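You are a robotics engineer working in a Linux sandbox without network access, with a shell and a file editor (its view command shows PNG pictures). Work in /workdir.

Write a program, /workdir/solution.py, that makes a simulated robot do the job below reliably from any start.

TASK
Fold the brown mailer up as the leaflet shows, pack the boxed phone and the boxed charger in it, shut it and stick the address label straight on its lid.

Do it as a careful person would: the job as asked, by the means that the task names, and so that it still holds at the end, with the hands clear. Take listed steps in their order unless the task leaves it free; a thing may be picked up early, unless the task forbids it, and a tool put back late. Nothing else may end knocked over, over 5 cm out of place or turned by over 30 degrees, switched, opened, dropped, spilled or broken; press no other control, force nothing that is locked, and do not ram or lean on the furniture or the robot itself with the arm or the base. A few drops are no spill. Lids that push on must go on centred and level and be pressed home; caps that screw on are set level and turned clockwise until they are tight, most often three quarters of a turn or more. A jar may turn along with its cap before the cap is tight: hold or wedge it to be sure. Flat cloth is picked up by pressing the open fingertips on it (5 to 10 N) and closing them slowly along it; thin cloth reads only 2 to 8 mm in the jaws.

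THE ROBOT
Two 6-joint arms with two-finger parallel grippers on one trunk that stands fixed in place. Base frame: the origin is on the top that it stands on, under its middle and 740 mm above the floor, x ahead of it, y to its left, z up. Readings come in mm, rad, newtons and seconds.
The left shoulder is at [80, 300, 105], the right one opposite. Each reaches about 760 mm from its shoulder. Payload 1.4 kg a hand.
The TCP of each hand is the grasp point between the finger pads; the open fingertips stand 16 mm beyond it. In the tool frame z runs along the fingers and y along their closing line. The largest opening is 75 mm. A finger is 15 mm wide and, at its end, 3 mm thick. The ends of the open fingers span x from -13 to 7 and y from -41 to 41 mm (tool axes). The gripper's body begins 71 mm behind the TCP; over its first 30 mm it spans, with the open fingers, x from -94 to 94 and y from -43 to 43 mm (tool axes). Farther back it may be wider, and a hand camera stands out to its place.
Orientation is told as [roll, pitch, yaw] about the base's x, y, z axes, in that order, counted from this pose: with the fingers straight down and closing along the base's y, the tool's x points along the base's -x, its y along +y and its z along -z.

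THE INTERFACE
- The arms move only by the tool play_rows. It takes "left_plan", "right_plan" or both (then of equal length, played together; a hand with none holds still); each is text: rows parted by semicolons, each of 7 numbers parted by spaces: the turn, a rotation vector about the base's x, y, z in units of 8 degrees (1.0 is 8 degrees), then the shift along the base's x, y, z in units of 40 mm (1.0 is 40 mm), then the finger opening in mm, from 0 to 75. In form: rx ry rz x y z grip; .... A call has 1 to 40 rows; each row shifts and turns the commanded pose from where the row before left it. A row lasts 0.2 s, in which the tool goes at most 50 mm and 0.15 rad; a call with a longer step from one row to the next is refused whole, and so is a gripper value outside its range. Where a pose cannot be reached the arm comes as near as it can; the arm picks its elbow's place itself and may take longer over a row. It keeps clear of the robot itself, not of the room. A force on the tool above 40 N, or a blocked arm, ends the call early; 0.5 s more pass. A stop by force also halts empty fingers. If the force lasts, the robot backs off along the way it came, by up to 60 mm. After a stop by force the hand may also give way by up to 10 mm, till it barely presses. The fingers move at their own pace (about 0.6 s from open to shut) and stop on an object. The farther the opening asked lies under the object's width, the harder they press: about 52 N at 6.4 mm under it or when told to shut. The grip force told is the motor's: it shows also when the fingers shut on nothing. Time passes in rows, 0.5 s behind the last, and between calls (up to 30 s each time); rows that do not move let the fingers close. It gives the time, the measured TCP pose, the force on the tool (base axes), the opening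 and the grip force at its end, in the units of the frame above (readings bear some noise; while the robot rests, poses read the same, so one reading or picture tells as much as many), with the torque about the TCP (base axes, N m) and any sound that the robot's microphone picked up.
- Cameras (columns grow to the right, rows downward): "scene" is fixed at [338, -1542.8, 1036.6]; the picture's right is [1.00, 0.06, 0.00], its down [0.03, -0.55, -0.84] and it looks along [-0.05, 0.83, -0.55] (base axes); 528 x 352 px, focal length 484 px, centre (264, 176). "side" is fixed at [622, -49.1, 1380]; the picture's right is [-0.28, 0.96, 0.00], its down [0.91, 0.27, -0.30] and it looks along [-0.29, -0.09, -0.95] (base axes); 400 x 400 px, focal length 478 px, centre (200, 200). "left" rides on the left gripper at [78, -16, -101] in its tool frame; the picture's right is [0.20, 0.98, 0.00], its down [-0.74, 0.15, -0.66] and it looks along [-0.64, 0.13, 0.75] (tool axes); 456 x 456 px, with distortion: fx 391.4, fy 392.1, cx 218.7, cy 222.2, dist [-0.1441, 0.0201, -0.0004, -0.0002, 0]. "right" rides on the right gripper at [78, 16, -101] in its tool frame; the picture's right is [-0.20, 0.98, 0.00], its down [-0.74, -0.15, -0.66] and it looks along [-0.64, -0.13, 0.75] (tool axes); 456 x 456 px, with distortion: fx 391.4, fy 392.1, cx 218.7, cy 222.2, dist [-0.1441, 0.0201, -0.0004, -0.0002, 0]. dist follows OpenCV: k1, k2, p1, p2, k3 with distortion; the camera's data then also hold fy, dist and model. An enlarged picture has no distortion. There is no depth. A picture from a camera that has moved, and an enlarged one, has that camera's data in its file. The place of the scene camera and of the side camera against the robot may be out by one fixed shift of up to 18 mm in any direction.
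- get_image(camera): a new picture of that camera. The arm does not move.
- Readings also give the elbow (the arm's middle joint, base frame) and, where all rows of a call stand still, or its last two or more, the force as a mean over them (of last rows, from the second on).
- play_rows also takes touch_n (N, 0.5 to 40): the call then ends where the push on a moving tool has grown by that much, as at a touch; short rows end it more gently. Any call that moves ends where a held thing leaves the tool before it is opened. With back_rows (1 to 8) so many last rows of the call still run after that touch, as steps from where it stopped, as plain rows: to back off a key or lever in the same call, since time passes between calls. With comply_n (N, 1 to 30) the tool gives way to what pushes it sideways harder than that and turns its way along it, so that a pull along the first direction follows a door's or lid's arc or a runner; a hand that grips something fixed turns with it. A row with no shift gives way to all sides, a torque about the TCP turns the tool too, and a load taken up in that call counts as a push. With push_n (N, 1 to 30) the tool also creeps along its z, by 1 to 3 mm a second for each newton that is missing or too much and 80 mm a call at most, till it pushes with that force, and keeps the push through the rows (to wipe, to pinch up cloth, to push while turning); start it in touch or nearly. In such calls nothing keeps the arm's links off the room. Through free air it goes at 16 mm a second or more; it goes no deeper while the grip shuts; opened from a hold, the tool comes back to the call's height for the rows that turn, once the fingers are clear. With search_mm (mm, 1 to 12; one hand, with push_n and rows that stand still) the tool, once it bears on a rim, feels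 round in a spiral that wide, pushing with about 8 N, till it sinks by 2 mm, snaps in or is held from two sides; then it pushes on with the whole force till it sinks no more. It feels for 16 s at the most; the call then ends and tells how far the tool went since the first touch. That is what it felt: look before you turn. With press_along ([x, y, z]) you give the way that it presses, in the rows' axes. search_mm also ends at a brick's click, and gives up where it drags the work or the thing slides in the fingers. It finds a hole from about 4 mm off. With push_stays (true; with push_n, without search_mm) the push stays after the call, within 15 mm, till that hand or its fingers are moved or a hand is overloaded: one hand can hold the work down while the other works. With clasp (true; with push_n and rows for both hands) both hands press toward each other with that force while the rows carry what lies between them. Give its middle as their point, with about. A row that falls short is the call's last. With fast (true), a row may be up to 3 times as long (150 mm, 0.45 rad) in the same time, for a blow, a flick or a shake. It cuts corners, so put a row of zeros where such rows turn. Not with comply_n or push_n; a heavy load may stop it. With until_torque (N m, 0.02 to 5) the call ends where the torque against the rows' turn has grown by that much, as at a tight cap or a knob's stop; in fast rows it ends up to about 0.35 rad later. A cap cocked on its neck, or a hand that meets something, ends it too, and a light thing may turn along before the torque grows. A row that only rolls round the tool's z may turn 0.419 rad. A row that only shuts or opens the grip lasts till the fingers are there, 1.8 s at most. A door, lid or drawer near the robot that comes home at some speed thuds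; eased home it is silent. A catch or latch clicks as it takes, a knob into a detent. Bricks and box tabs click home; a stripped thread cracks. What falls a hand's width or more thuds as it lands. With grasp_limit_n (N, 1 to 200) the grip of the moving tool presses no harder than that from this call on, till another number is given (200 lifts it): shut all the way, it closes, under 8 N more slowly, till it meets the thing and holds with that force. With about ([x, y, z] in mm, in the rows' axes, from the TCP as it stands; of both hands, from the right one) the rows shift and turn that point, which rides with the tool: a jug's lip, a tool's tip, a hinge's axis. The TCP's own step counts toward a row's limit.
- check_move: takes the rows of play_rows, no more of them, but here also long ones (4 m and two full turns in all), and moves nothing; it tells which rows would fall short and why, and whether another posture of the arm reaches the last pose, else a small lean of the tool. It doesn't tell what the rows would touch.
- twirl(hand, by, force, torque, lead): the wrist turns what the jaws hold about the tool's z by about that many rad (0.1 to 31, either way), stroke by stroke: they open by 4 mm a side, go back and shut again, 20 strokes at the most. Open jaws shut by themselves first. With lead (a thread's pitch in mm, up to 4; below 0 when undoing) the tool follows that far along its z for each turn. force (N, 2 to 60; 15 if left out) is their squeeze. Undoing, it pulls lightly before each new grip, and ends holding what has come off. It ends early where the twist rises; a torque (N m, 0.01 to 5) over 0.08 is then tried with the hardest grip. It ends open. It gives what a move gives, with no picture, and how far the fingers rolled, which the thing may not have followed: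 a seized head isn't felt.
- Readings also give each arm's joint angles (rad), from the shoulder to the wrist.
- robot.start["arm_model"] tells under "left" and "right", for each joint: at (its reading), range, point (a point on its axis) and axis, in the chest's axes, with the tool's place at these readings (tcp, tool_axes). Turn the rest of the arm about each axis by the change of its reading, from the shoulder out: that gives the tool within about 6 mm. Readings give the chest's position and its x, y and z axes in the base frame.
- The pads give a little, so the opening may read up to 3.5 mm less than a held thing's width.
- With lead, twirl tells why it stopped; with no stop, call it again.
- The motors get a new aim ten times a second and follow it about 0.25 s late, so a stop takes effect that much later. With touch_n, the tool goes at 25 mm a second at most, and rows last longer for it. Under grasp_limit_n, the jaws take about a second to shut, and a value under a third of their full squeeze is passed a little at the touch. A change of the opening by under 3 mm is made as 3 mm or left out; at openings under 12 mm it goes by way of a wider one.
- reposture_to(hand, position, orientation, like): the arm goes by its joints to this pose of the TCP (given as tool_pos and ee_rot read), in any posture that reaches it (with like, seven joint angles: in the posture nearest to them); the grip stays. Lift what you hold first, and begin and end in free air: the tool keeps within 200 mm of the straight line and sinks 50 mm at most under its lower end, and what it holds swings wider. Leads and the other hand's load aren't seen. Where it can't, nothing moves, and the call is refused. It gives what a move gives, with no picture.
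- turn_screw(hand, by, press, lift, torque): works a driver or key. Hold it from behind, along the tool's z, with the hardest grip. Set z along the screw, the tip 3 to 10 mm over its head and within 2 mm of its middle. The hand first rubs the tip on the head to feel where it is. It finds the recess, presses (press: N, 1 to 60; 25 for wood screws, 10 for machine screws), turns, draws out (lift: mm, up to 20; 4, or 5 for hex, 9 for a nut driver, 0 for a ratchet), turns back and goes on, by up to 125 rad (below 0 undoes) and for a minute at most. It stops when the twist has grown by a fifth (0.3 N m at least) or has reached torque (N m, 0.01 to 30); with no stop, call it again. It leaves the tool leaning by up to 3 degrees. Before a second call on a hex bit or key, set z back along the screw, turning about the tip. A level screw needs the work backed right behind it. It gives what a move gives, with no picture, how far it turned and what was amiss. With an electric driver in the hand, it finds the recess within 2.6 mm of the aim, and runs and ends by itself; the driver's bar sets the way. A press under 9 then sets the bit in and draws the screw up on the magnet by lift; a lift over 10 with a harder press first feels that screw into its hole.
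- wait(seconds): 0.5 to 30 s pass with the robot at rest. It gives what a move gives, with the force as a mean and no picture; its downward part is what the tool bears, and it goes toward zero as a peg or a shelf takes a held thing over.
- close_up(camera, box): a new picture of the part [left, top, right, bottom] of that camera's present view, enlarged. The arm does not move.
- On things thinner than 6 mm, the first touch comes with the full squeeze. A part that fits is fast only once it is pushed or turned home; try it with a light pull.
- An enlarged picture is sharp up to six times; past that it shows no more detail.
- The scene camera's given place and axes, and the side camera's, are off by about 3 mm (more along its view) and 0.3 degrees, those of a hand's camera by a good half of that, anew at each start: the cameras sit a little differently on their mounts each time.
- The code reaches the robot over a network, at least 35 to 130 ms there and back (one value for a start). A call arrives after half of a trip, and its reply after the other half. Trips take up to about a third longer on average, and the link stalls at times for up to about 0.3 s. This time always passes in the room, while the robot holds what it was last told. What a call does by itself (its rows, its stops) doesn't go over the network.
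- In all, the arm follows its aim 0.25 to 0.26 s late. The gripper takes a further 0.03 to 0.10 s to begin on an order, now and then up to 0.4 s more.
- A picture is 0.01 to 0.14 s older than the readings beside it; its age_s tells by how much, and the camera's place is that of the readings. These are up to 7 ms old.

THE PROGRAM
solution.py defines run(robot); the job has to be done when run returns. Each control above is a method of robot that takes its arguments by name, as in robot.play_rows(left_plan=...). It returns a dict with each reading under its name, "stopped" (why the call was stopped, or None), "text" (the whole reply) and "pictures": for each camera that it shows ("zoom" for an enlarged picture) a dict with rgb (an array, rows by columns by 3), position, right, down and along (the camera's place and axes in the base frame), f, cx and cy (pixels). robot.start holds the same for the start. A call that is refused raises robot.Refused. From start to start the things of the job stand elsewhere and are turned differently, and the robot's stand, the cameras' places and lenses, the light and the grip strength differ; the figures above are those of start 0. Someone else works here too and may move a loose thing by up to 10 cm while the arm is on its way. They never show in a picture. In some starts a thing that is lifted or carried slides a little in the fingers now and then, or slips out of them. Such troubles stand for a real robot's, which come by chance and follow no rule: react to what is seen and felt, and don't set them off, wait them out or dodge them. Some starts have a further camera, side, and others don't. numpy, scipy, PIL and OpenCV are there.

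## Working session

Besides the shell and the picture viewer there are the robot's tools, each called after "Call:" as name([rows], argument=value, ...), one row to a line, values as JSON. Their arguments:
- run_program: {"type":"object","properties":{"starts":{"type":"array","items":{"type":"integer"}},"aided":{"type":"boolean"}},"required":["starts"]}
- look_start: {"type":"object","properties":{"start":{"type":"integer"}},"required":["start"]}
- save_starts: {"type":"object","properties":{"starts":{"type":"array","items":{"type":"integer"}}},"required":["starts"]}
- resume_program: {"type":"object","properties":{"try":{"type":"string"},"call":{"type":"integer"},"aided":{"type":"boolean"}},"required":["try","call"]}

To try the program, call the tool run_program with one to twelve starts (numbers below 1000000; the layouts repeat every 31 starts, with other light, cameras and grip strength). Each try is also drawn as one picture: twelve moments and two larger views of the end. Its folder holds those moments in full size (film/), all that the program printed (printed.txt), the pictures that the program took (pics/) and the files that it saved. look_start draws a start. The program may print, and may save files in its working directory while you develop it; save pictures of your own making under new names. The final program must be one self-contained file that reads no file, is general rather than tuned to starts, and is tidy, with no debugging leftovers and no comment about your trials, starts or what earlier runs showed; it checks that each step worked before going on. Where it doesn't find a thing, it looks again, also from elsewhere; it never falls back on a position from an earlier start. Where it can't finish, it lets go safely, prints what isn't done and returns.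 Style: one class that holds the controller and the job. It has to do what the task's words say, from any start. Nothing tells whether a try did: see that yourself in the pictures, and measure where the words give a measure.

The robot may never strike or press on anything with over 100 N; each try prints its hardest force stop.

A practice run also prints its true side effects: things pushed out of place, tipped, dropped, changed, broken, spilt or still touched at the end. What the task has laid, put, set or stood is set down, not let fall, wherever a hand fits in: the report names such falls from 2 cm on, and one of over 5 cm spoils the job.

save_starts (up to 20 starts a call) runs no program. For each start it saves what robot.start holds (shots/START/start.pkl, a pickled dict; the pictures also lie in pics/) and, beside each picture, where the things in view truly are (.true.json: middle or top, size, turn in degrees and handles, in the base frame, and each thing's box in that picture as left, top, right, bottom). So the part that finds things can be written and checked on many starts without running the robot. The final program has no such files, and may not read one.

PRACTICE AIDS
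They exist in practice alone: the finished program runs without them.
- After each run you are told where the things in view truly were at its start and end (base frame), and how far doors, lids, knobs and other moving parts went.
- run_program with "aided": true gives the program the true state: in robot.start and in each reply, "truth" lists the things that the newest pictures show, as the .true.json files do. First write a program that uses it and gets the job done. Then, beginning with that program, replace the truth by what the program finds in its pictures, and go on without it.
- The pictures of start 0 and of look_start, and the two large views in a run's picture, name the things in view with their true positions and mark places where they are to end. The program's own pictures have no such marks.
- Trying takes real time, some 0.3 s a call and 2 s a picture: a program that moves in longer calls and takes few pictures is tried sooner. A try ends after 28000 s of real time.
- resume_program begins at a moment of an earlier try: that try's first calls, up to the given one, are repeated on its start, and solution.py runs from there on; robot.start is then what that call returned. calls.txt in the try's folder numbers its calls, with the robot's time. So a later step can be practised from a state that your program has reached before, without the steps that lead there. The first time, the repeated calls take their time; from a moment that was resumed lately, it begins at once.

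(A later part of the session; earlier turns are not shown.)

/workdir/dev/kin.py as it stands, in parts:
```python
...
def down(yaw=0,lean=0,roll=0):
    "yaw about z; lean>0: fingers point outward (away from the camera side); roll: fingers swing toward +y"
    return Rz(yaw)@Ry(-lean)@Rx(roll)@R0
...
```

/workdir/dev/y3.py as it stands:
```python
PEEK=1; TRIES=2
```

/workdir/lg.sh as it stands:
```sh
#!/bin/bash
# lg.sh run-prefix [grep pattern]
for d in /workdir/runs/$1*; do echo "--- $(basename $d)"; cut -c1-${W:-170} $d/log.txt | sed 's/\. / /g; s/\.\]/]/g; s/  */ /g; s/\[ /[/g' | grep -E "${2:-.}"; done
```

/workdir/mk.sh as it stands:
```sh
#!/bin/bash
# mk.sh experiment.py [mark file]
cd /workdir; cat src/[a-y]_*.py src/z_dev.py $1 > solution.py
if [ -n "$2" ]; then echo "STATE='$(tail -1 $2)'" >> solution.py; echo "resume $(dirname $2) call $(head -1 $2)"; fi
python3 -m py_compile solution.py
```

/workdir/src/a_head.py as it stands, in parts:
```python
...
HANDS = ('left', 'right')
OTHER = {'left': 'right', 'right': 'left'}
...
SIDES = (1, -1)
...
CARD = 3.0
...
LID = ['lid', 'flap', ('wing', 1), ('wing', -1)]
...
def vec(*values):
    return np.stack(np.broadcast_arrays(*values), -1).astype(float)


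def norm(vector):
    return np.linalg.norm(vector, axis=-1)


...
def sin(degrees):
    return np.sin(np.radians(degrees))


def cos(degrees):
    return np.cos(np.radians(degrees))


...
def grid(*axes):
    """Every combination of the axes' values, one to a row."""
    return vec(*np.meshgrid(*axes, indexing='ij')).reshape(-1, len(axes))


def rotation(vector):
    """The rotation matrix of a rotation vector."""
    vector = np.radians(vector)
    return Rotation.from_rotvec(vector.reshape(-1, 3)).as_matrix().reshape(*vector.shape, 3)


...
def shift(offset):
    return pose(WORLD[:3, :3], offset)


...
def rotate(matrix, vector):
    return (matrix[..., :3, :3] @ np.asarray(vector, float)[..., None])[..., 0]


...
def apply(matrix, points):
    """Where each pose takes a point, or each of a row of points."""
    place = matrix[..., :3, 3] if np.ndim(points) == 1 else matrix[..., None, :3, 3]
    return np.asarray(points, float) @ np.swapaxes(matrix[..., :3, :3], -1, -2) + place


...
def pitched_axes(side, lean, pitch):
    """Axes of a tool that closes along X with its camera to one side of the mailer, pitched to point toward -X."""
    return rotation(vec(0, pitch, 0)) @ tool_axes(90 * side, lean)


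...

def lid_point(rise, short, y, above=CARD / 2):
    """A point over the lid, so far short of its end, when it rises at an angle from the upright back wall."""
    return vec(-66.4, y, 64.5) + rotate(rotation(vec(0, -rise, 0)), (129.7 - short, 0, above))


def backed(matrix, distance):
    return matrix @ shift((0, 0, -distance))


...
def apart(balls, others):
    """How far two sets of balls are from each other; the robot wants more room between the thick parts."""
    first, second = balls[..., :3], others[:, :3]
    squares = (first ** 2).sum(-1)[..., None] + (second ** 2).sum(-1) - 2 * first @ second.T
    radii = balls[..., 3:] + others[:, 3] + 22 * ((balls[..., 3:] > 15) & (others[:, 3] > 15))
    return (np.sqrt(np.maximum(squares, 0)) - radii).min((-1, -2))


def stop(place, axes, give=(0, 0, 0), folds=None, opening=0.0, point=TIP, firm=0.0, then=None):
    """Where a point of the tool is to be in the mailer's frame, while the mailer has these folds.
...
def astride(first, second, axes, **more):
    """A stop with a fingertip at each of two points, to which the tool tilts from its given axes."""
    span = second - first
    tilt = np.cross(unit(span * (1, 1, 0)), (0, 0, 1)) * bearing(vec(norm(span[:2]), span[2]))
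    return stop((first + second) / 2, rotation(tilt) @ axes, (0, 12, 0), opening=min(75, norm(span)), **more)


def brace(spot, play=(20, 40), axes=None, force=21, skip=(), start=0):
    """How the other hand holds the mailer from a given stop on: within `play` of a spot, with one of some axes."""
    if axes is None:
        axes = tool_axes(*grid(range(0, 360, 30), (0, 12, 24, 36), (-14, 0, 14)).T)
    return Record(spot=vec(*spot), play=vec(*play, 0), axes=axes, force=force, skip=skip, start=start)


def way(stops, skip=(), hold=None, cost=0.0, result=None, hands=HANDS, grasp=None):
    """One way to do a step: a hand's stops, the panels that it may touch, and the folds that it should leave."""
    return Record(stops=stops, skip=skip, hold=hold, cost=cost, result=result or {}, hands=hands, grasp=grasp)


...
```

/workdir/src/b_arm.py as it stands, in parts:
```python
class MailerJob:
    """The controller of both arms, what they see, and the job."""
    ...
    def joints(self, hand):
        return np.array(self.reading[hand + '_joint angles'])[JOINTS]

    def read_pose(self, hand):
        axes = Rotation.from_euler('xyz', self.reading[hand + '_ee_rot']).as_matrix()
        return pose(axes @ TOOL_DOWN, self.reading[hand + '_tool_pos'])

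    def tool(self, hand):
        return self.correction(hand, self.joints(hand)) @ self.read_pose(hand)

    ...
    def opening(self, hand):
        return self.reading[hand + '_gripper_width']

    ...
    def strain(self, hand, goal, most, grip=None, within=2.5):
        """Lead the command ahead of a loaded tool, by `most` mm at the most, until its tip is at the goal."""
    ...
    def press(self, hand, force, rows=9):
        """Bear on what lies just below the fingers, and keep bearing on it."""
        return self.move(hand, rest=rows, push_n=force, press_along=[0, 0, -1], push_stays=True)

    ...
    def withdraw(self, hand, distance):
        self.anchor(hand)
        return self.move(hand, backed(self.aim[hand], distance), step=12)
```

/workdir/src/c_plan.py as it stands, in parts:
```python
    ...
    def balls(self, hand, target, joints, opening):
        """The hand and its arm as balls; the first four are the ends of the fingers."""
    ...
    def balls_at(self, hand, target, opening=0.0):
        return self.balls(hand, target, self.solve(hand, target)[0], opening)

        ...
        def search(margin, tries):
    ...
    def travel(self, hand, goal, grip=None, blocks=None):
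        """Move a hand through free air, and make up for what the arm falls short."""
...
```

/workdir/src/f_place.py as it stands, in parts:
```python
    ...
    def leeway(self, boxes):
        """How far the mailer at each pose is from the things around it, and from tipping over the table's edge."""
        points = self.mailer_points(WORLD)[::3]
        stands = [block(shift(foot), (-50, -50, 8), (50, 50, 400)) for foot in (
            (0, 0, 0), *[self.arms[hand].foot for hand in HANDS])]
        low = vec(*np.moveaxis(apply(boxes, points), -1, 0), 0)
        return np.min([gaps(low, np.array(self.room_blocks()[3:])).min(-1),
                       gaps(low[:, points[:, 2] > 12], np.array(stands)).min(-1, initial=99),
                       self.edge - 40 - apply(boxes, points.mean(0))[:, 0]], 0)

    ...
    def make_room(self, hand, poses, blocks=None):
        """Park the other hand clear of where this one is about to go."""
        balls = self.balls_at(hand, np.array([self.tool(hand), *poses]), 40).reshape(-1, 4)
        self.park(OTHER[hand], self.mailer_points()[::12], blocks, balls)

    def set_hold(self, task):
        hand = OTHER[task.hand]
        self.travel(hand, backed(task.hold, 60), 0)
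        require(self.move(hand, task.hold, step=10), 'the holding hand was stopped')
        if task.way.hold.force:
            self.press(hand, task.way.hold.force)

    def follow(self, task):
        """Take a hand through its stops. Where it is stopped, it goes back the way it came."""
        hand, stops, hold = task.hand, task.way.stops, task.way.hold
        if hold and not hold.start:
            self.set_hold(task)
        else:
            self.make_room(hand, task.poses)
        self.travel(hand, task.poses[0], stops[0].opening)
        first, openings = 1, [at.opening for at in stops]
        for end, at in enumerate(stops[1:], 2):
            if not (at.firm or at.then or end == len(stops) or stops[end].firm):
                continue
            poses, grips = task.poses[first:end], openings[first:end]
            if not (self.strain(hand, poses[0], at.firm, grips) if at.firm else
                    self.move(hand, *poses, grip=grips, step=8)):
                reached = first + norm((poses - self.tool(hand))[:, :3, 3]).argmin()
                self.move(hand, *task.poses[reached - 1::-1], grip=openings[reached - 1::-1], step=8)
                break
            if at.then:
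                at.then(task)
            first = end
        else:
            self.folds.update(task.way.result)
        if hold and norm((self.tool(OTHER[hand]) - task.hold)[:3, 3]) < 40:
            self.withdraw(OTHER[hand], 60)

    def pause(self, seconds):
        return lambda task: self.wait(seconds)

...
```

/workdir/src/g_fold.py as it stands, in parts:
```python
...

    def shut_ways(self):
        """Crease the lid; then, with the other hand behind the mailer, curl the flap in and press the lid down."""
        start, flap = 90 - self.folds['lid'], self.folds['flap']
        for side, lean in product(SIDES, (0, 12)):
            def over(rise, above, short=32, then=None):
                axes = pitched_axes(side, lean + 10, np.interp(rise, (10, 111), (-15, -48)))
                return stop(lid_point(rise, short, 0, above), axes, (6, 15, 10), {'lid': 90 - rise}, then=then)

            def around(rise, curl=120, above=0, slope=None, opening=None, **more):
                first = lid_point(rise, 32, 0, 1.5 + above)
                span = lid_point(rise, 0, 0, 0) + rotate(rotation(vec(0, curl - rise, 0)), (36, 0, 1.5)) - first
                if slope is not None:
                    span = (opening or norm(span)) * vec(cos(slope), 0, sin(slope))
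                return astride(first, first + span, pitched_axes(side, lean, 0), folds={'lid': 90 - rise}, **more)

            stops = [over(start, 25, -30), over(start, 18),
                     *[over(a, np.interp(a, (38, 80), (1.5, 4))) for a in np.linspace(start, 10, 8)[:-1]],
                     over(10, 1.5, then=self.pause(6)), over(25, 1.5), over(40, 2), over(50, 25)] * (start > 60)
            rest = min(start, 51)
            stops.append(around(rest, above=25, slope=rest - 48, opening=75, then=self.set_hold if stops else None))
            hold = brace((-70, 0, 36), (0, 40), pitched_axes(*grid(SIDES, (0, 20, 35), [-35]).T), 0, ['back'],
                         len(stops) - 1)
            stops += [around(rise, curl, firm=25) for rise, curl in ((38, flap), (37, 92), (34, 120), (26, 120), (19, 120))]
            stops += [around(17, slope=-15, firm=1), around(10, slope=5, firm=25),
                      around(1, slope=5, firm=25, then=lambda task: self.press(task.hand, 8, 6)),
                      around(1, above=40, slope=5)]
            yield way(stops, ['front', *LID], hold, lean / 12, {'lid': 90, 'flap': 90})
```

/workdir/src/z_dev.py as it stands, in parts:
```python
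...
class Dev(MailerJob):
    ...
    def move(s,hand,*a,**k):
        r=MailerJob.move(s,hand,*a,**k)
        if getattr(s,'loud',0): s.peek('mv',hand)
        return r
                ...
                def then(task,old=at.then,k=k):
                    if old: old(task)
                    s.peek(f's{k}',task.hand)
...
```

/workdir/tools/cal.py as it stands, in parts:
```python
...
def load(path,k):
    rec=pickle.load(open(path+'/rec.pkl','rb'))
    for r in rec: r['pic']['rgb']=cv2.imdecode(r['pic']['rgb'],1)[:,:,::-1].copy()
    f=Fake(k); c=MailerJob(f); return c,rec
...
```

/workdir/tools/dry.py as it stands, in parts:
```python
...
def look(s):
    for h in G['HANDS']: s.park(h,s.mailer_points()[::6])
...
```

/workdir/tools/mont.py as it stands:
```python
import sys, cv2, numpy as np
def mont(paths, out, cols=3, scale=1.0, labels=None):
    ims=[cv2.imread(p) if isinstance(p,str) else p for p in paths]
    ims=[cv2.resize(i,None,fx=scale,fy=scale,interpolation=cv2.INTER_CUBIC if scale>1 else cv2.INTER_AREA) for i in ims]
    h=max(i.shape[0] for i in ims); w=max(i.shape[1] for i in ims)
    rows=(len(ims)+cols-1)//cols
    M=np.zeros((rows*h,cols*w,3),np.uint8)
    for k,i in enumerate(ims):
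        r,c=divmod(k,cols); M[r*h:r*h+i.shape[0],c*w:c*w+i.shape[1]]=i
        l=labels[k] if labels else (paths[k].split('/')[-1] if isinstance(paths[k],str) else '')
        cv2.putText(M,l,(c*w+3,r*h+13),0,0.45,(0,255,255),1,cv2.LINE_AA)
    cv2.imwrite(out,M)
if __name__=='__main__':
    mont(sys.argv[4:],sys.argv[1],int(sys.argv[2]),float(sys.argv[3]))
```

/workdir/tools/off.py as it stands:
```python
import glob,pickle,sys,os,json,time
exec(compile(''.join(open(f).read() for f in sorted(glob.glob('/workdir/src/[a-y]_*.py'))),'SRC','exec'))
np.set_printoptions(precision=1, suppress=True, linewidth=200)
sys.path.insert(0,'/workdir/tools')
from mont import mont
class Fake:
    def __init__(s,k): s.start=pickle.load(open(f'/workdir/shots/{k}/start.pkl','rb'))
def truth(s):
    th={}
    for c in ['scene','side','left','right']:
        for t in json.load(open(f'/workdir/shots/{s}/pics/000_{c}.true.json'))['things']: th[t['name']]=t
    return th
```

```bash
cd /workdir && W=500 ./lg.sh 074 | head -8; cat > tools/probe.py <<'E'
exec(open('/workdir/tools/off.py').read())
c=MailerJob(Fake(6)); D=pickle.load(open('/workdir/runs/074_start6/probe.pkl','rb')); S=[]
for d in D:
    c.reading=d['r']; H,G=d['H'],d['G']; t=d['text']
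    m=re.search(r'row (\d+): the arm would meet the other arm; short by ([\d.]+)',t)
    if not m or re.search(r'row \d+',t).start()<m.start()-0 and int(re.search(r'row (\d+)',t)[1])<int(m[1]): continue
    k=int(m[1])-1
    if k<1: continue
    S.append((H,G,c.balls(H,c.read_pose(H),c.joints(H),c.opening(H)),c.balls_at(G,d['steps'][k],c.opening(G)),float(m[2]),c.opening(G),c.opening(H),c.read_pose(H),d['steps'][k],k))
print(len(D),len(S))
names=['f%d'%(i//2) for i in range(22)]+['p']*8+['m']*4+['e','b','s','s','s','cam']+['u']*5+['fa']*6+['w','w']
if __name__=='__main__':
    from collections import defaultdict
    T=defaultdict(list)
    for H,G,a,b,sh,*o in S:
        M=norm(b[:,None,:3]-a[:,:3])-b[:,3:]-a[:,3]; i,j=np.unravel_index(M.argmin(),M.shape)
        T[tuple(sorted((names[i],names[j])))].append((M.min(),apart(b,a)))
    for k,v in sorted(T.items(),key=lambda x:-len(x[1]))[:32]: v=np.array(v); print(k,len(v),np.percentile(v[:,0],[0,50,100]),np.percentile(v[:,1],[0,50,100]))
    print(np.percentile([apart(s[3],s[2]) for s in S],[0,5,25,50,75,95,100]), np.percentile([s[4] for s in S],[0,5,50,95,100]))
E
python3 tools/probe.py
```

```text
--- 074_start6
0 35 every row is in reach
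1 50 every row is in reach
2 42 left hand would fall short: row 27, 28, 29, 30, 31, 32, 33 (row 27: the arm would meet the other arm; short by 5.0 mm and 0.0 rad; no clear posture reaches the last pose from here; it does with the tool turned by [-0.07, -0.14, -0.209] rad about the base axes)
3 50 every row is in reach
4 50 every row is in reach
5 49 every row is in reach
6 47 left hand would fall short: row 29, 30, 31, 32, 33 (row 29: the arm would meet the other arm; short by 3.0 mm and 0.0 rad; no clear posture reaches the last pose from here; it does with the tool turned by [-0.07, -0.192, -0.175] rad about the base axes)
449 158
('f10', 'w') 41 [-14.3  -2.8   7.5] [-14.3  -2.8   6.4]
('p', 'w') 29 [-16.4  -4.5   6.8] [-22.4  -8.1   3.9]
('w', 'w') 20 [-19.9  -8.6   2.8] [-41.9 -30.6 -19.2]
('cam', 'w') 15 [-8.7 -1.7  3.4] [-30.7 -23.7 -18.6]
('f0', 'w') 10 [-10.3  -4.3   3.3] [-10.3  -4.3   3.3]
('f10', 'p') 4 [-20.2 -15.2 -10.2] [-27.3 -25.6 -15.8]
('f1', 'p') 4 [-13.1 -10.3  -7.8] [-13.1 -10.3  -7.8]
('f6', 'p') 3 [-14.5 -11.2  -9.4] [-31.2 -12.6 -11.2]
('f0', 'p') 3 [-9.7 -4.7 -4.5] [-9.7 -4.7 -4.5]
('f5', 'p') 3 [-12.1 -12.   -9.5] [-12.1 -12.   -9.5]
('f9', 'w') 2 [-8.3 -2.2  3.9] [-8.3 -4.2 -0.1]
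('fa', 'w') 2 [7.7 8.3 9. ] [-14.3 -13.7 -13. ]
('f4', 'w') 2 [-3.3 -2.4 -1.5] [-3.3 -2.4 -1.5]
('e', 'w') 2 [-5.3 -3.  -0.7] [-27.3 -25.  -22.7]
('f7', 'w') 2 [-2.8 -0.4  1.9] [-2.8 -0.4  1.9]
('f9', 'p') 1 [-10.8 -10.8 -10.8] [-22.3 -22.3 -22.3]
('f8', 'w') 1 [0.1 0.1 0.1] [-1.8 -1.8 -1.8]
('f7', 'p') 1 [-2.7 -2.7 -2.7] [-11.7 -11.7 -11.7]
('f1', 'w') 1 [-3.9 -3.9 -3.9] [-3.9 -3.9 -3.9]
('p', 'p') 1 [-13.2 -13.2 -13.2] [-32.3 -32.3 -32.3]
('f2', 'p') 1 [-16.8 -16.8 -16.8] [-16.8 -16.8 -16.8]
('e', 'f9') 1 [-12. -12. -12.] [-26.1 -26.1 -26.1]
('cam', 'fa') 1 [2.4 2.4 2.4] [-19.6 -19.6 -19.6]
('f1', 'f10') 1 [-13.8 -13.8 -13.8] [-21.3 -21.3 -21.3]
('f8', 'p') 1 [-15.3 -15.3 -15.3] [-15.3 -15.3 -15.3]
('cam', 'f1') 1 [-11.8 -11.8 -11.8] [-11.8 -11.8 -11.8]
('f6', 'w') 1 [0.1 0.1 0.1] [0.1 0.1 0.1]
('e', 'f8') 1 [-20. -20. -20.] [-35.3 -35.3 -35.3]
('f3', 'f9') 1 [-2.4 -2.4 -2.4] [-2.4 -2.4 -2.4]
('f10', 'fa') 1 [0.9 0.9 0.9] [0.9 0.9 0.9]
('f0', 'f10') 1 [-8.8 -8.8 -8.8] [-8.8 -8.8 -8.8]
[-41.9 -32.3 -22.3 -10.   -2.9   3.    6.4] [3. 3. 4. 6. 7.]
```

```bash
cd /workdir && cat > /tmp/a.py <<'E'
exec(open('/workdir/tools/probe.py').read().split("if __name__")[0])
R=pickle.load(open('runs/072_start2/rec.pkl','rb'))
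for n in (435,457):
    r=min(R,key=lambda r:abs(r['n']-n)); c.reading=r['r']; c.errors=r['err']; c.box=r['box']; c.folds=r['folds']
    for f in (c.read_pose,c.tool):
        a=c.balls('right',f('right'),c.joints('right'),0)
        for op,dx in ((12,0),(75,31),(75,20)):
            P=shift(rotate(c.box,(dx*cos(17),0,dx*sin(17))))@f('left')
            b=c.balls_at('left',P,op); M=norm(b[:,None,:3]-a[:,:3])-b[:,3:]-a[:,3]; i,j=np.unravel_index(M.argmin(),M.shape)
            print(n,f.__name__,op,dx,names[i],names[j],M.min().round(1))
E
python3 /tmp/a.py
```

```text
449 158
435 read_pose 12 0 f0 p 44.9
435 read_pose 75 31 f0 w 12.4
435 read_pose 75 20 f0 w 14.9
435 tool 12 0 f0 p 40.3
435 tool 75 31 f3 w 15.9
435 tool 75 20 f3 w 19.6
457 read_pose 12 0 f0 p 42.1
457 read_pose 75 31 f0 w 10.1
457 read_pose 75 20 f0 w 12.8
457 tool 12 0 f0 p 37.1
457 tool 75 31 f3 w 12.7
457 tool 75 20 f3 w 16.6
```

```bash
cd /workdir && python3 - <<'E'
p='src/a_head.py'; s=open(p).read()
s=s.replace("others[:, 3] + 22 * ((balls","others[:, 3] + 8 + 10 * ((balls")
open(p,'w').write(s)
p='src/f_place.py'; s=open(p).read()
old=s[s.index("    def follow(self, task):"):s.index("    def pause(self")]
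new='''    def lift_hold(self, task):
        if task.way.hold and norm((self.tool(OTHER[task.hand]) - task.hold)[:3, 3]) < 40:
            self.withdraw(OTHER[task.hand], 60)

    def follow(self, task):
        """Take a hand through its stops. Where it is stopped before its way out, it goes back the way it came."""
        hand, stops, hold = task.hand, task.way.stops, task.way.hold
        if hold and not hold.start:
            self.set_hold(task)
        else:
            self.make_room(hand, task.poses)
        self.travel(hand, task.poses[0], stops[0].opening)
        first, openings = 1, [at.opening for at in stops]
        for end, at in enumerate(stops[1:], 2):
            if not (at.firm or at.then or end == len(stops) or stops[end].firm):
                continue
            poses, grips = task.poses[first:end], openings[first:end]
            if not (self.strain(hand, poses[0], at.firm, grips) if at.firm else
                    self.move(hand, *poses, grip=grips, step=8)):
                reached = first + norm((poses - self.tool(hand))[:, :3, 3]).argmin()
                way_out = slice(reached - 1, None, -1)
                if end == len(stops):
                    way_out = slice(reached, None)
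                    self.lift_hold(task)
                self.move(hand, *task.poses[way_out], grip=openings[way_out], step=8)
                break
            if at.then:
                at.then(task)
            first = end
        if end == len(stops):
            self.folds.update(task.way.result)
        self.lift_hold(task)

'''
s=s.replace(old,new); open(p,'w').write(s)
E
./mk.sh dev/y3.py runs/071_start2/mark_15.txt
```

```text
resume runs/071_start2 call 419
```

Call:
resume_program(try="runs/071_start2", call=419, aided=true)

```text
start 2: the program ran to its end; ended at 1123 s after 118 calls; force stops 0; side effects: post phone on the floor; picture: runs/075_start2/film.png
truly, at the start (base frame, mm): brown mailer middle [251.0, -228.0, 2.0], turned 119.0 degrees; boxed phone middle [312.0, -614.0, 9.0], turned -166.0 degrees; brown mailer inside top [247.0, -230.0, 3.0], turned 119.0 degrees; boxed charger middle [173.0, -538.0, 10.0], turned 15.0 degrees; address label middle [240.0, 167.0, 75.0], turned 74.0 degrees; brown mailer left front ear middle [401.0, -298.0, 2.0], turned to -0.0 degrees (shut 90.0, open 0.0); brown mailer left outer wall middle [319.0, -350.0, 2.0], turned to 0.0 degrees (shut 90.0, open 0.0); brown mailer left wall top middle [336.0, -380.0, 2.0], turned to 0.0 degrees (shut 90.0, open 0.0); brown mailer left inner wall middle [353.0, -410.0, 2.0], turned to 0.0 degrees (shut 90.0, open 0.0); brown mailer front wall middle [336.0, -180.0, 2.0], turned to 0.0 degrees (shut 90.0, open 0.0); brown mailer left back ear middle [232.0, -393.0, 2.0], turned to 0.0 degrees (shut 90.0, open 0.0); label feeder middle [204.0, 177.0, 38.0], turned 74.0 degrees; brown mailer back wall middle [165.0, -276.0, 2.0], turned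 to -0.0 degrees (shut 90.0, open 0.0); brown mailer right front ear middle [269.0, -63.0, 2.0], turned to -0.0 degrees (shut 90.0, open 0.0); brown mailer right outer wall middle [182.0, -105.0, 2.0], turned to 0.0 degrees (shut 90.0, open 0.0); brown mailer left lid wing middle [138.0, -429.0, 2.0], turned to 0.0 degrees (shut 90.0, open 0.0)
truly, at the end (base frame, mm): brown mailer middle [608.0, 41.0, -647.0], turned 72.0 degrees; boxed phone middle [675.0, -3.0, -719.0], turned 60.0 degrees; brown mailer inside top [611.0, 39.0, -645.0], turned 72.0 degrees; boxed charger middle [724.0, -14.0, -730.0], turned 51.0 degrees; address label middle [240.0, 167.0, 75.0], turned 74.0 degrees; label feeder middle [204.0, 177.0, 38.0], turned 74.0 degrees; blue cloth middle [-56.0, 159.0, 20.0], its own corners [[-74.0, 271.0, 1.0], [-44.0, 167.0, 1.0], [-3.0, 94.0, 7.0], [-119.0, 179.0, 2.0]], 21% lying open
truly, parts that move: brown mailer left front ear turns from 90 (shut) to 0 (open) degrees: -0 at the start, -0 to -0 on the way, -0 at the end; brown mailer left outer wall turns from 90 (shut) to 0 (open) degrees: 0 at the start, 0 to 89.6 on the way, 89.6 at the end; brown mailer left wall top turns from 90 (shut) to 0 (open) degrees: 0 at the start, 0 to 82.1 on the way, 82.1 at the end; brown mailer left inner wall turns from 90 (shut) to 0 (open) degrees: 0 at the start, 0 to 97.2 on the way, 97.2 at the end; brown mailer front wall turns from 90 (shut) to 0 (open) degrees: 0 at the start, 0 to 90.4 on the way, 89.7 at the end; brown mailer left back ear turns from 90 (shut) to 0 (open) degrees: 0 at the start, 0 to 0 on the way, 0 at the end; brown mailer back wall turns from 90 (shut) to 0 (open) degrees: -0 at the start, -0 to 91.2 on the way, 90.2 at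 the end; brown mailer right front ear turns from 90 (shut) to 0 (open) degrees: -0 at the start, -0 to 89.6 on the way, 89.6 at the end
```

```bash
cd /workdir && ./lg.sh 075
```

```text
--- 075_start2
== 15 fold a wing #420 882s
#420 882s do l cost 1.6/0.0 hold [-20 20 7] z [-0.2 -0.1 -1 ]
 #428 905s s2 l[-98 -133 101] lag[7 3 3] F[-8 -2 -2] w60 back=91 w-=14 lid=-12
 #431 908s s3 l[-87 -125 108] lag[8 6 6] F[-7 -4 -2] w60 w-=38
 #437 917s s7 l[-107 -63 125] lag[2 4 -1] F[4 -1 0] w12 box[-7 3 -3] w-=162 lid=-30
 T#443 929s [315 -63 162] err [-5 5 3] lid=-26(-5) w-=95
== 16 pack the phone #444 930s
 at phone [-33 -43 -2] charger [0 0 0] label [0 0 0]
 at phone [0 0 0] charger [0 0 0] label [0 0 0]
#454 953s do r cost 0.7/0.7
 #460 965s s2 r[6 14 8] lag[-1 1 3] F[-1 -1 2] w68 
 T#464 972s [315 -63 162] 
== 17 pack the charger #465 973s
 at charger [0 0 0] label [0 0 0]
#471 994s do r cost 0.0/0.0
 #477 1012s s2 r[5 15 25] lag[0 -0 4] F[-0 -1 1] w58 
 T#482 1023s [315 -63 162] 
== 18 shut the lid #483 1024s
#483 1024s carry r[67 55 36] to [345 -33 62]
 T#495 1052s [346 -34 63] err [-2 2 -0] 
#495 1052s carry l[67 55 36] to [375 -3 42]
 T#505 1066s [378 -3 42] 
#505 1066s do l cost 4.5/1.0 hold [-70 0 36] z [0.6 0 -0.8]
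 >> #508 1082s heard: thud, thud
 #510 1089s s9 l[31 1 82] lag[-1 -1 1] F[-0 -1 1] w0 box[200 -121 -60] TILT
 #514 1099s s13 l[13 1 158] lag[-1 -1 1] F[-0 -0 1] w75 box[200 -121 -60] TILT
 #516 1102s s14 l[38 -1 129] lag[1 1 1] F[-1 6 -3] w61 box[200 -121 -60] TILT
 #519 1104s s15 l[35 1 118] lag[-1 -2 2] F[-2 4 -1] w49 box[200 -121 -60] TILT
 #521 1106s s16 l[30 0 111] lag[-1 -1 1] F[-2 4 -2] w36 box[200 -121 -60] TILT
 #523 1108s s17 l[35 0 96] lag[-1 -1 1] F[-3 3 -2] w36 box[200 -121 -60] TILT
 #525 1110s s18 l[38 -1 84] lag[-1 0 1] F[-4 4 -1] w36 box[200 -121 -60] TILT
 #527 1112s s19 l[44 0 88] lag[-0 -0 2] F[-0 1 -2] w36 box[200 -121 -60] TILT
 #529 1114s s20 l[47 1 84] lag[0 -1 2] F[1 -5 1] w36 box[200 -121 -60] TILT
 #532 1117s s21 l[49 1 45] lag[1 -2 25] F[1 -4 1] w36 box[200 -121 -60] TILT
 T#537 1123s [608 41 -18] err [-230 -44 60] TILT 132 lid=-26(+116) flap=58(+32)
EXC RuntimeError('the arms find no way to do it') exp:1656>work:1542>carry_out:1654>carry_out:1532>require:302
end #537 1123s real 225 cpu 28
```

```bash
cd /workdir && grep -n -i -A32 "def lid\|def shut\|def close" dev/h.py | cut -c1-220 | head -90; grep -l -i "lid" dev/x*.py; cat dev/x9.py | cut -c1-220 | head -70
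```

```text
256:def shut(c,h,s,t=20,Y=0,stop=True):
257-    sk=['lid','flap',('wing',1),('wing',-1)]; o=OTHER[h]; l0=90-c.folds['lid']; n=lambda q:vec(cos(q),sin(q)); g=(4,20,4)
258-    C=lambda lam:vec(-66.4,64.5)+129.7*n(lam)
259-    def straddle(U,lam,q=0): return (*jaws(U,U+75*n(q),Y,s,t)[0],g,{'lid':90-lam})
260-    st=[straddle(C(l0)+[-14,50],l0),straddle(C(l0)+[-14,-20],l0)]+[straddle(C(a)+[-4,-22],a) for a in np.linspace(l0,80,3)]+[straddle(funnel(c,a,70,25,0)[0],a,q) for a,q in((65,0),(52,3),(42,6))]
261-    W=plan(c,h,st,75,skip=sk,tag='pull')
262-    c.travel(h,W[0],75); c.move(h,*W[1:5],step=8,tag='80'); c.see('80',c=(0,0,80),rad=170,show=False); c.move(h,*W[5:],step=8,tag='42'); c.see('42',c=(0,0,80),rad=170); c.sync()
263-    if stop:
264-        R=rotation([0,-24,0])@side_axes(-s,0,0)@np.eye(3); R=rotation([0,-24,0])@tool_axes(-90*s,45)
265-        W=plan(c,o,[([-100,Y,50],R,(8,12,8),{}),([-70,Y,38],R,(8,12,8),{})],skip=['back'],tag='stop')
266-        c.travel(o,W[0],0); c.move(o,W[1],step=5,tag='stop'); c.see('stop',c=(0,0,80),rad=170,show=False); c.sync()
267-    for lam,f,a,b in((40,72,25,42),(34,90,30,42),(28,112,35,42),(19,112,35,32)):
268-        (p,R),w=jaws(*funnel(c,lam,f,a,b),Y,s,t); P,=plan(c,h,[(p,R,g,{'lid':90-lam,'flap':f})],w,skip=sk)
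269-        keep_on(c,h,P,grip=[w],step=4); c.strain(h,P,most=12,within=2,tries=1); c.state(f'{lam} {f}',[h]); c.see(f'f{lam}',c=(0,0,80),rad=150,show=lam<30)
270-    U=funnel(c,17,0,35,0)[0]; U2=vec(32,66); U3=vec(32,58)
271-    W=plan(c,h,[(*jaws(U,U+42*n(-10),Y,s,t)[0],g,{}),(*jaws(U,U+75*n(0),Y,s,t)[0],g,{}),(*jaws(U2,U2+75*n(0),Y,s,t)[0],g,{})],60,skip=sk+['front'])
272-    keep_on(c,h,W[0],step=4); keep_on(c,h,W[1],grip=[75],step=4); keep_on(c,h,W[2],step=4,tag='home'); c.see('home',c=(0,0,80),rad=150,show=False)
273-    c.move(h,rest=6,push_n=10,press_along=[0,0,-1],tag='press'); c.see('pressed',c=(0,0,80),rad=150,show=False); c.take(c.robot.wait(seconds=10))
274-    rise(c,h,70); c.see('free',c=(0,0,80),rad=150,show=False)
275-    if stop: c.anchor(o); c.nudge(o,c.box[:3,:3]@vec(-30,0,40))
276-    away(c,h); away(c,o); c.see('shut',c=(0,0,60),rad=150); c.see('shut','scene',c=(0,0,60),rad=150); c.sync()
277-
278-def why(c,h,P,blocks,opening):
279-    q,room=c.solve(h,P); b=c.balls(h,P,q,opening); g=gaps(b,blocks); i=4+g[4:].argmin()
280-    k=int(np.argmin([gaps(b[i:i+1],(blocks[0][k:k+1],blocks[1][k:k+1]))[0] for k in range(len(blocks[0]))]))
281-    o=c.balls_now(OTHER[h]); ap=(np.linalg.norm(b[:,None,:3]-o[:,:3],axis=2)-b[:,3:]-o[:,3])
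282-    return f'room {room:.0f} q{np.degrees(q).round()} ball {i} at {apply(inverse(c.box),b[i,:3])} gap {g[i]:.0f} block at {apply(inverse(c.box),blocks[0][k][:3,3])} apart {ap.min():.0f}'
283-def plan(c,h,stops,opening=0,point=TIP,tag='',skip=(),other=True,**kw):
284-    out=[]; info=[]
285-    for p,R,give,folds in stops:
286-        B=c.surroundings(folds=folds,skip=skip)
287-        P,t,d=c.reach(h,apply(c.box,p),c.box[:3,:3]@R,give,B,point,opening=opening,other=c.balls_now(OTHER[h]) if other else None,**kw)
288-        out.append(P); info.append(f'{t:.0f}/{d:.1f}')
--
291:def shut(c,h,s,t=20,Y=0,a=32,b=38,F=116):
292-    sk=['lid','flap',('wing',1),('wing',-1)]; n=lambda q:vec(cos(q),sin(q)); l0=90-c.folds['lid']; g=(0,12,0)
293-    def at(lam,off=4,a=a):
294-        p=vec(-66.4,64.5)+(129.7-a)*n(lam)+off*n(lam+90)
295-        return ([p[0],Y,p[1]],rotation([0,np.interp(lam,[38,111],[-38,-48]),0])@tool_axes(90*s,t),(6,15,10) if lam>45 else g,{'lid':90-lam})
296-    W=plan(c,h,[at(l0,25,-30),at(l0,18)]+[at(l,np.interp(l,[38,80],[1.5,4])) for l in np.linspace(l0,38,6)],0,skip=['lid'],tag='pull')
297-    c.travel(h,W[0],0); c.move(h,*W[1:],step=8,tag='38'); c.see('38',c=(0,0,80),rad=150,show=False)
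298-    def go(U,L,tag,show=False,fix=True):
299-        (p,R),w=jaws(U,L,Y,s,t); P,=plan(c,h,[(p,R,g,{})],w,skip=sk+['front'])
300-        keep_on(c,h,P,grip=[w],step=4)
301-        c.state(tag,[h]); c.see(tag,c=(0,0,80),rad=150,show=show)
302-    U,L=funnel(c,38,c.folds['flap'],a,b); w=norm(L-U)
303-    go(U,U+w*n(38),'open'); go(U,U+w*n(15),'rock'); go(U,L,'touch',True)
304-    for lam,f in((35,92),(30,F),(24,F)): go(*funnel(c,lam,f,a,b),f'f{lam}',lam==24)
305-    U,L=funnel(c,20,F,a,b); go(U,L,'f20'); w=norm(L-U)
306-    go(U,U+w*n(25),'let'); U=funnel(c,10,F,a,b)[0]; go(U,U+w*n(15),'10'); U=funnel(c,0,F,a,b)[0]; go(U,U+w*n(8),'0')
307-    c.move(h,rest=6,push_n=10,press_along=[0,0,-1],tag='press'); c.see('pressed',c=(0,0,80),rad=150,show=False); c.take(c.robot.wait(seconds=10))
308-    rise(c,h,70); c.see('free',c=(0,0,80),rad=150,show=False)
309-    away(c,h); c.see('shut',c=(0,0,60),rad=150); c.see('shut','scene',c=(0,0,60),rad=130); c.sync()
310-
311:def lid_down(c,h,s,t=20,Y=0,last=10,secs=6):
312-    n=lambda q:vec(cos(q),sin(q)); l0=90-c.folds['lid']
313-    def at(lam,off=4,a=32):
314-        p=vec(-66.4,64.5)+(129.7-a)*n(lam)+off*n(lam+90)
315-        return ([p[0],Y,p[1]],rotation([0,np.interp(lam,[10,111],[-15,-48]),0])@tool_axes(90*s,t),(6,15,10),{'lid':90-lam})
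316-    W=plan(c,h,[at(l0,25,-30),at(l0,18)]+[at(l,np.interp(l,[38,80],[1.5,4])) for l in np.linspace(l0,last,8)]+[at(50,25)],0,skip=['lid'],tag='pull')
317-    c.travel(h,W[0],0); c.move(h,*W[1:-1],step=8,tag='down'); c.see('down',c=(0,0,80),rad=150,show=False); c.take(c.robot.wait(seconds=secs))
318-    c.move(h,W[-3],W[-4],W[-1],step=8); c.see('rest',c=(0,0,80),rad=150,show=False); c.sync()
319:def shut(c,h,s,t=20,Y=0,a=32,b=36,F=116):
320-    sk=['lid','flap',('wing',1),('wing',-1)]; n=lambda q:vec(cos(q),sin(q)); l0=90-c.folds['lid']; g=(0,12,0); f0=c.folds['flap']
321-    def P(U,L):
322-        (p,R),w=jaws(U,L,Y,s,t); return plan(c,h,[(p,R,g,{})],w,skip=sk+['front'])[0],w
323-    def go(U,L,tag,show=False,step=3):
324-        M,w=P(U,L); keep_on(c,h,M,grip=[w],step=step)
325-        c.state(tag,[h]); c.see(tag,c=(0,0,80),rad=150,show=show)
326-    U,L=funnel(c,l0,f0,a,b); d=bearing(L-U)+8; U=U+20*n(l0+90)
327-    M,w=P(U,U+72*n(d)); c.travel(h,M,72)
328-    l1=l0-6; U,L=funnel(c,l1,f0,a,b); go(U,U+72*n(d-6),'on',step=5)
329-    U,L=funnel(c,36,f0,a,b); go(U,L,'touch',True)
330-    for lam,f in((35,92),(32,F),(24,F),(19,F)): go(*funnel(c,lam,f,a,b),f'f{lam}',lam==19)
331-    U,L=funnel(c,17,F,a,b); w=norm(L-U)
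332-    go(U,U+w*n(-15),'let'); U=funnel(c,10,F,a,b)[0]; go(U,U+w*n(10),'10'); U=funnel(c,0,F,a,b)[0]; go(U,U+w*n(10),'0')
333-    c.move(h,rest=6,push_n=8,press_along=[0,0,-1],tag='press'); c.see('pressed',c=(0,0,80),rad=150,show=False); c.take(c.robot.wait(seconds=10))
334-    rise(c,h,70); c.see('free',c=(0,0,80),rad=150,show=False)
335-    away(c,h); c.see('shut',c=(0,0,60),rad=150); c.see('shut','scene',c=(0,0,60),rad=130); c.sync()
336:def shut(c,h,s,t=20,Y=0,a=32,b=36,F=116):
337-    sk=['lid','flap',('wing',1),('wing',-1)]; n=lambda q:vec(cos(q),sin(q)); l0=90-c.folds['lid']; g=(0,12,0); f0=c.folds['flap']
338-    def P(U,L):
339-        (p,R),w=jaws(U,L,Y,s,t); return plan(c,h,[(p,R,g,{})],w,skip=sk+['front'])[0],w
340-    def go(U,L,tag,show=False,step=3,keep=0.8):
341-        M,w=P(U,L); keep_on(c,h,shift(keep*(apply(c.aim[h],TIP)-c.tip(h)))@M,grip=[w],step=step); c.strain(h,M,most=25,within=2,tries=2)
342-        c.state(tag,[h]); c.see(tag,c=(0,0,80),rad=150,show=show); c.box=c.true_box()
343-    U,L=funnel(c,l0,f0,a,b); d=bearing(L-U)-12; U=U+25*n(l0+90)
344-    M,w=P(U,U+75*n(d)); c.travel(h,M,75)
345-    U,L=funnel(c,38,f0,a,b); go(U,L,'touch',True)
346-    for lam,f in((37,92),(34,F),(26,F),(19,F)): go(*funnel(c,lam,f,a,b),f'f{lam}',lam==19)
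dev/x3.py
dev/x4.py
dev/x5.py
dev/x7.py
dev/x9.py
def exp(c):
    setup(c); things(c)
    R=tool_axes(110,15); P=c.box@tip_pose(R,[-20,0,7])
    c.travel('left',up(P,25),60); c.move('left',P)
    c.move('left',rest=5,push_n=8); c.nudge('left',[60,0,0],step=4,rest=2,push_n=8,tag='drag'); rise(c,'left',25)
    c.see('drag',show=False); c.sync()
    hold(c,'left',(-40,55),tool_axes(110,15),20,0)
    Y=-45; g=(10,10,10); h='right'
    arc=lambda a,r:vec(66.4+r*cos(a),Y,r*sin(a))
    H=tool_axes(180,-35,45)
    W=plan(c,h,[([160,Y,30],H,g,{}),([150,Y,-15],H,g,{}),([116,Y,-15],H,g,{})]+[(arc(a,48)+[-14*sin(a),0,0],tool_axes(180,-35+a*0.3,45-a*0.1),g,{}) for a in (0,20,40,60,80,100,120)]+[(arc(a,48)+3*vec(sin(a),0,-cos(a))-[1
    c.travel(h,W[0],0); c.move(h,*W[1:],step=8,tag='145'); c.see('145',show=False)
    flatten(c,h,1)
    rise(c,h,30); c.nudge(h,[70,0,40],step=10); rise(c,'left',60); c.see('off'); c.sync(); away(c,h)
    carry2(c,'left',flat_pose(328,101,100),30,1,10); c.see('S2',show=False); c.sync(); c.mark('S2')
    back(c)
def back(c):
    h='right'
    hold(c,'left',(28,10),tool_axes(90,10,-12),20,0)
    g=(10,10,10); H=tool_axes(90,0,56); Y=-82
    arc=lambda a,r,Y=Y:vec(-66.4-r*cos(a),Y,r*sin(a))
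    lid=lambda a,r:vec(-126+10*(a>80)-r*cos(a),Y+25,22*min(1,a/100)+r*sin(a))
    sk=['back','lid','flap',('wing',1),('wing',-1),('back ear',1),('back ear',-1)]
    W=plan(c,h,[([-345,Y+25,25],H,g,{}),([-340,Y+25,-18],H,g,{}),([-292,Y+25,-18],H,g,{})]+[(lid(a,r),H,g,{}) for a,r in((10,160),(30,148),(50,130),(64,112),(90,98),(120,92))],skip=sk)
    c.travel(h,W[0],0); c.move(h,*W[1:],step=10,tag='lid'); c.see('lid',c=(-100,0,60),rad=200); c.take(c.robot.wait(seconds=3))
    W=plan(c,h,[(lid(60,95),H,g,{}),([-175,Y,30],H,g,{}),([-155,Y,-10],H,g,{}),([-110,Y,-10],H,g,{})]+[(arc(a,44,np.interp(a,[25,100],[Y,-35]))+[10*sin(a),0,0],H,g,{}) for a in(25,45,65,85,100,115)]+[(arc(a,48,-35)+3*vec
    c.move(h,*W[:3],step=10,tag='down'); c.see('down',c=(-100,0,60),rad=200)
    if not c.move(h,W[3],step=6,tag='under'): return
    c.see('under',c=(-100,0,60),rad=200,show=False)
    c.move(h,*W[4:],step=8,tag='130'); c.see('130',c=(-50,0,100),rad=200); c.mark('130')
    c.anchor(h); c.nudge(h,[0,0,-16],step=6,tag='bear'); c.see('bear',show=False)
    c.anchor('left'); c.nudge('left',[0,0,20],step=10); c.nudge('left',c.box[:3,:3]@vec(25,0,55),step=10); c.nudge('left',c.box[:3,:3]@vec(120,0,30),step=15); c.state('free',[h]); c.see('free')
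    flatten(c,h,-1)
    c.anchor(h); c.nudge(h,c.box[:3,:3]@vec(-25,0,22),step=6); c.nudge(h,c.box[:3,:3]@vec(-80,0,0),step=10); c.see('off'); c.sync(); c.mark('back')
```

```bash
cd /workdir && python3 - <<'E'
p='src/g_fold.py'; s=open(p).read()
old=s[s.index("    def shut_ways(self):"):]
new='''    def shut_ways(self):
        """Curl the flap in between the open fingers and press the lid down, with the other hand behind the mailer.

        A lid that stands open is creased first. The fingertip then bears on the root of the flap and toward the
        lid's crease, which holds the mailer down.
        """
        start, flap = 90 - self.folds['lid'], self.folds['flap']
        for side, lean in product(SIDES, (0, 14, 28)):
            def over(rise, above=2, short=7, then=None):
                axes = pitched_axes(side, lean, np.interp(rise, (20, 110), (10, -20)))
                return stop(flap_point(rise, flap, 14, above, short), axes, (15, 15, 15), {'lid': 90 - rise}, then=then)

            def around(rise, curl=120, above=0, slope=None, opening=None, **more):
                first = lid_point(rise, 32, 1.5 + above)
                span = flap_point(rise, curl, 36) - first
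                if slope is not None:
                    span = (opening or norm(span)) * vec(cos(slope), 0, sin(slope))
                return astride(first, first + span, pitched_axes(side, lean, 0), folds={'lid': 90 - rise}, **more)

            crease = [over(start, 30, 0), *map(over, np.linspace(start, 12, 8)[:-1]), over(12, then=self.pause(6)),
                      over(26), over(40), over(52, 25)] * (start > 65)
            rest = 51 if crease else start
            stops = [*crease, around(rest, above=25, slope=rest - 48, opening=75)]
            stops += [around(rise, curl, firm=25) for rise, curl in ((38, flap), (37, 92), (34, 120), (26, 120), (19, 120))]
            stops += [around(17, slope=-15, firm=1), around(10, slope=5, firm=25),
                      around(1, slope=5, firm=25, then=lambda task: self.press(task.hand, 8, 6)),
                      around(1, above=40, slope=5)]
            hold = brace((-70, 0, 36), (0, 40), pitched_axes(*grid(SIDES, (0, 20, 35), [-35]).T), 0, ['back'], len(crease))
            yield way(stops, ['front', *LID], hold, lean / 12, {'lid': 39} if crease else {'lid': 90, 'flap': 90},
                      until=len(crease) or None)
'''
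s=s.replace(old,new); open(p,'w').write(s)
p='src/a_head.py'; s=open(p).read()
old=s[s.index("def lid_point"):s.index("def backed")]
new='''def lid_point(rise, short, above):
    """A point over the lid, so far short of its end, when it rises at an angle from the upright back wall."""
    return vec(-66.4, 0, 64.5) + rotate(rotation(vec(0, -rise, 0)), (129.7 - short, 0, above))


def flap_point(rise, curl, radius, above=CARD / 2, short=0.0):
    """A point over the flap, when that is folded by `curl` on the rising lid."""
    return lid_point(rise, short, 0) + rotate(rotation(vec(0, curl - rise, 0)), (radius, 0, above))


'''
s=s.replace(old,new)
s=s.replace('''def way(stops, skip=(), hold=None, cost=0.0, result=None, hands=HANDS, grasp=None):
    """One way to do a step: a hand's stops, the panels that it may touch, and the folds that it should leave."""
    return Record(stops=stops, skip=skip, hold=hold, cost=cost, result=result or {}, hands=hands, grasp=grasp)''','''def way(stops, skip=(), hold=None, cost=0.0, result=None, hands=HANDS, grasp=None, until=None):
    """One way to do a step: a hand's stops, the panels that it may touch, and the folds that it should leave.

    The stops from `until` on are only planned: they must stay possible, but wait for a new look.
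    """
    return Record(stops=stops, skip=skip, hold=hold, cost=cost, result=result or {}, hands=hands, grasp=grasp,
                  until=until)''')
open(p,'w').write(s)
p='src/f_place.py'; s=open(p).read()
s=s.replace("hand, stops, hold = task.hand, task.way.stops, task.way.hold\n        if hold","hand, stops, hold = task.hand, task.way.stops[:task.way.until], task.way.hold\n        if hold")
s=s.replace("self.edge - 40 - apply(boxes, points.mean(0))[:, 0]], 0)","self.edge - 40 - apply(boxes, points.mean(0))[:, 0],\n                       self.edge - 65 * bool(self.packed) - boxes[:, 0, 3]], 0)")
open(p,'w').write(s)
E
./mk.sh dev/y3.py runs/075_start2/mark_18.txt
```

```text
resume runs/075_start2 call 483
```

Call:
resume_program(try="runs/075_start2", call=483, aided=true)

```text
start 2: the program ran to its end; ended at 1127 s after 52 calls; force stops 0; side effects: none; picture: runs/076_start2/film.png
truly, at the start (base frame, mm): brown mailer middle [251.0, -228.0, 2.0], turned 119.0 degrees; boxed phone middle [312.0, -614.0, 9.0], turned -166.0 degrees; brown mailer inside top [247.0, -230.0, 3.0], turned 119.0 degrees; boxed charger middle [173.0, -538.0, 10.0], turned 15.0 degrees; address label middle [240.0, 167.0, 75.0], turned 74.0 degrees; brown mailer left front ear middle [401.0, -298.0, 2.0], turned to -0.0 degrees (shut 90.0, open 0.0); brown mailer left outer wall middle [319.0, -350.0, 2.0], turned to 0.0 degrees (shut 90.0, open 0.0); brown mailer left wall top middle [336.0, -380.0, 2.0], turned to 0.0 degrees (shut 90.0, open 0.0); brown mailer left inner wall middle [353.0, -410.0, 2.0], turned to 0.0 degrees (shut 90.0, open 0.0); brown mailer front wall middle [336.0, -180.0, 2.0], turned to 0.0 degrees (shut 90.0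, open 0.0); brown mailer left back ear middle [232.0, -393.0, 2.0], turned to 0.0 degrees (shut 90.0, open 0.0); label feeder middle [204.0, 177.0, 38.0], turned 74.0 degrees; brown mailer back wall middle [165.0, -276.0, 2.0], turned to -0.0 degrees (shut 90.0, open 0.0); brown mailer right front ear middle [269.0, -63.0, 2.0], turned to -0.0 degrees (shut 90.0, open 0.0); brown mailer right outer wall middle [182.0, -105.0, 2.0], turned to 0.0 degrees (shut 90.0, open 0.0); brown mailer left lid wing middle [138.0, -429.0, 2.0], turned to 0.0 degrees (shut 90.0, open 0.0)
truly, at the end (base frame, mm): brown mailer middle [307.0, -41.0, 2.0], turned 113.0 degrees; boxed phone middle [312.0, -35.0, 12.0], turned 113.0 degrees; brown mailer inside top [303.0, -43.0, 3.0], turned 113.0 degrees; boxed charger middle [311.0, -32.0, 31.0], turned 113.0 degrees; address label middle [240.0, 167.0, 75.0], turned 74.0 degrees; brown mailer back wall middle [246.0, -67.0, 33.0], turned to 90.5 degrees (shut 90.0, open 0.0); brown mailer lid middle [306.0, -41.0, 62.0], turned to 91.5 degrees (shut 90.0, open 0.0); label feeder middle [204.0, 177.0, 38.0], turned 74.0 degrees; brown mailer left wall top middle [348.0, -138.0, 65.0], turned to 82.2 degrees (shut 90.0, open 0.0); brown mailer right wall top middle [266.0, 56.0, 65.0], turned to 81.6 degrees (shut 90.0, open 0.0); brown mailer right lid wing middle [270.0, 45.0, 39.0], turned to 97.8 degrees (shut 90.0, open 0.0); brown mailer left lid wing middle [344.0, -129.0, 39.0], turned to 94.5 degrees (shut 90.0, open 0.0); brown mailer left inner wall middle [346.0, -135.0, 34.0], turned to 97.1 degrees (shut 90.0, open 0.0); brown mailer right inner wall middle [268.0, 52.0, 34.0], turned to 97.7 degrees (shut 90.0,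 open 0.0); brown mailer right outer wall middle [265.0, 59.0, 33.0], turned to 89.6 degrees (shut 90.0, open 0.0); brown mailer left outer wall middle [349.0, -141.0, 33.0], turned to 89.6 degrees (shut 90.0, open 0.0)
truly, parts that move: brown mailer left front ear turns from 90 (shut) to 0 (open) degrees: -0 at the start, -0 to -0 on the way, -0 at the end; brown mailer left outer wall turns from 90 (shut) to 0 (open) degrees: 0 at the start, 0 to 89.6 on the way, 89.6 at the end; brown mailer left wall top turns from 90 (shut) to 0 (open) degrees: 0 at the start, 0 to 82.2 on the way, 82.2 at the end; brown mailer left inner wall turns from 90 (shut) to 0 (open) degrees: 0 at the start, 0 to 97.1 on the way, 97.1 at the end; brown mailer front wall turns from 90 (shut) to 0 (open) degrees: 0 at the start, 0 to 90.4 on the way, 89.6 at the end; brown mailer left back ear turns from 90 (shut) to 0 (open) degrees: 0 at the start, 0 to 0 on the way, 0 at the end; brown mailer back wall turns from 90 (shut) to 0 (open) degrees: -0 at the start, -0 to 91.2 on the way, 90.5 at the end; brown mailer right front ear turns from 90 (shut) to 0 (open) degrees: -0 at the start, -0 to -0 on the way, -0 at the end
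```

```bash
cd /workdir && ./lg.sh 076
```

```text
--- 076_start2
== 18 shut the lid #484 1028s
#484 1028s carry r[67 25 36] to [315 -33 22]
 T#494 1056s [314 -36 23] err [-1 3 -0] 
#494 1056s do l cost 4.6/1.2 hold [-70 -0 36] z [0.6 -0 -0.8]
 #498 1076s s8 l[70 0 83] lag[-6 -0 -2] F[-0 2 1] w0 lid=76 flap=74
 T#503 1084s [310 -38 23] err [4 2 0] lid=46(-7) flap=69(-12)
#503 1084s do l cost 4.6/1.2 hold [-70 -0 36] z [0.6 0 -0.8]
 #509 1098s s1 l[37 1 127] lag[2 -1 0] F[2 -1 1] w57 lid=52
 #512 1100s s2 l[36 0 119] lag[-4 -1 0] F[3 -1 2] w50 lid=56 flap=84
 #516 1104s s3 l[30 -0 110] lag[-12 -1 7] F[5 0 1] w37 box[-4 -2 0] lid=62 flap=113
 #518 1105s s4 l[35 0 98] lag[-9 -1 4] F[1 4 1] w37 box[-4 -2 0] lid=68
 #520 1107s s5 l[39 0 83] lag[-7 -1 4] F[1 3 1] w37 box[-4 -2 0] lid=76
 #523 1110s s6 l[43 -0 91] lag[2 0 -1] F[-4 5 -2] w37 box[-4 -2 0] lid=74 flap=100
 #525 1112s s7 l[47 0 83] lag[2 -0 1] F[1 -4 3] w37 box[-4 -2 0] lid=82 flap=96
 #528 1116s s8 l[49 1 66] lag[3 -1 4] F[0 -3 8] w37 box[-4 -2 0] lid=91 flap=88
 T#533 1122s [307 -41 23] err [3 3 0] lid=92 flap=88
== 19 stick the label on #534 1123s
 >> #535 1127s left hand out of reach: row 16 (row 16: joint 4 at its end (1 is at the shoulder); short by 4.0 mm and 0.105 rad)
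EXC RuntimeError('the left arm was stopped on its way') exp:1669>work:1555>carry_out:1667>carry_out:1548>label:1497>travel:656>require:311
end #535 1127s real 103 cpu 11
```

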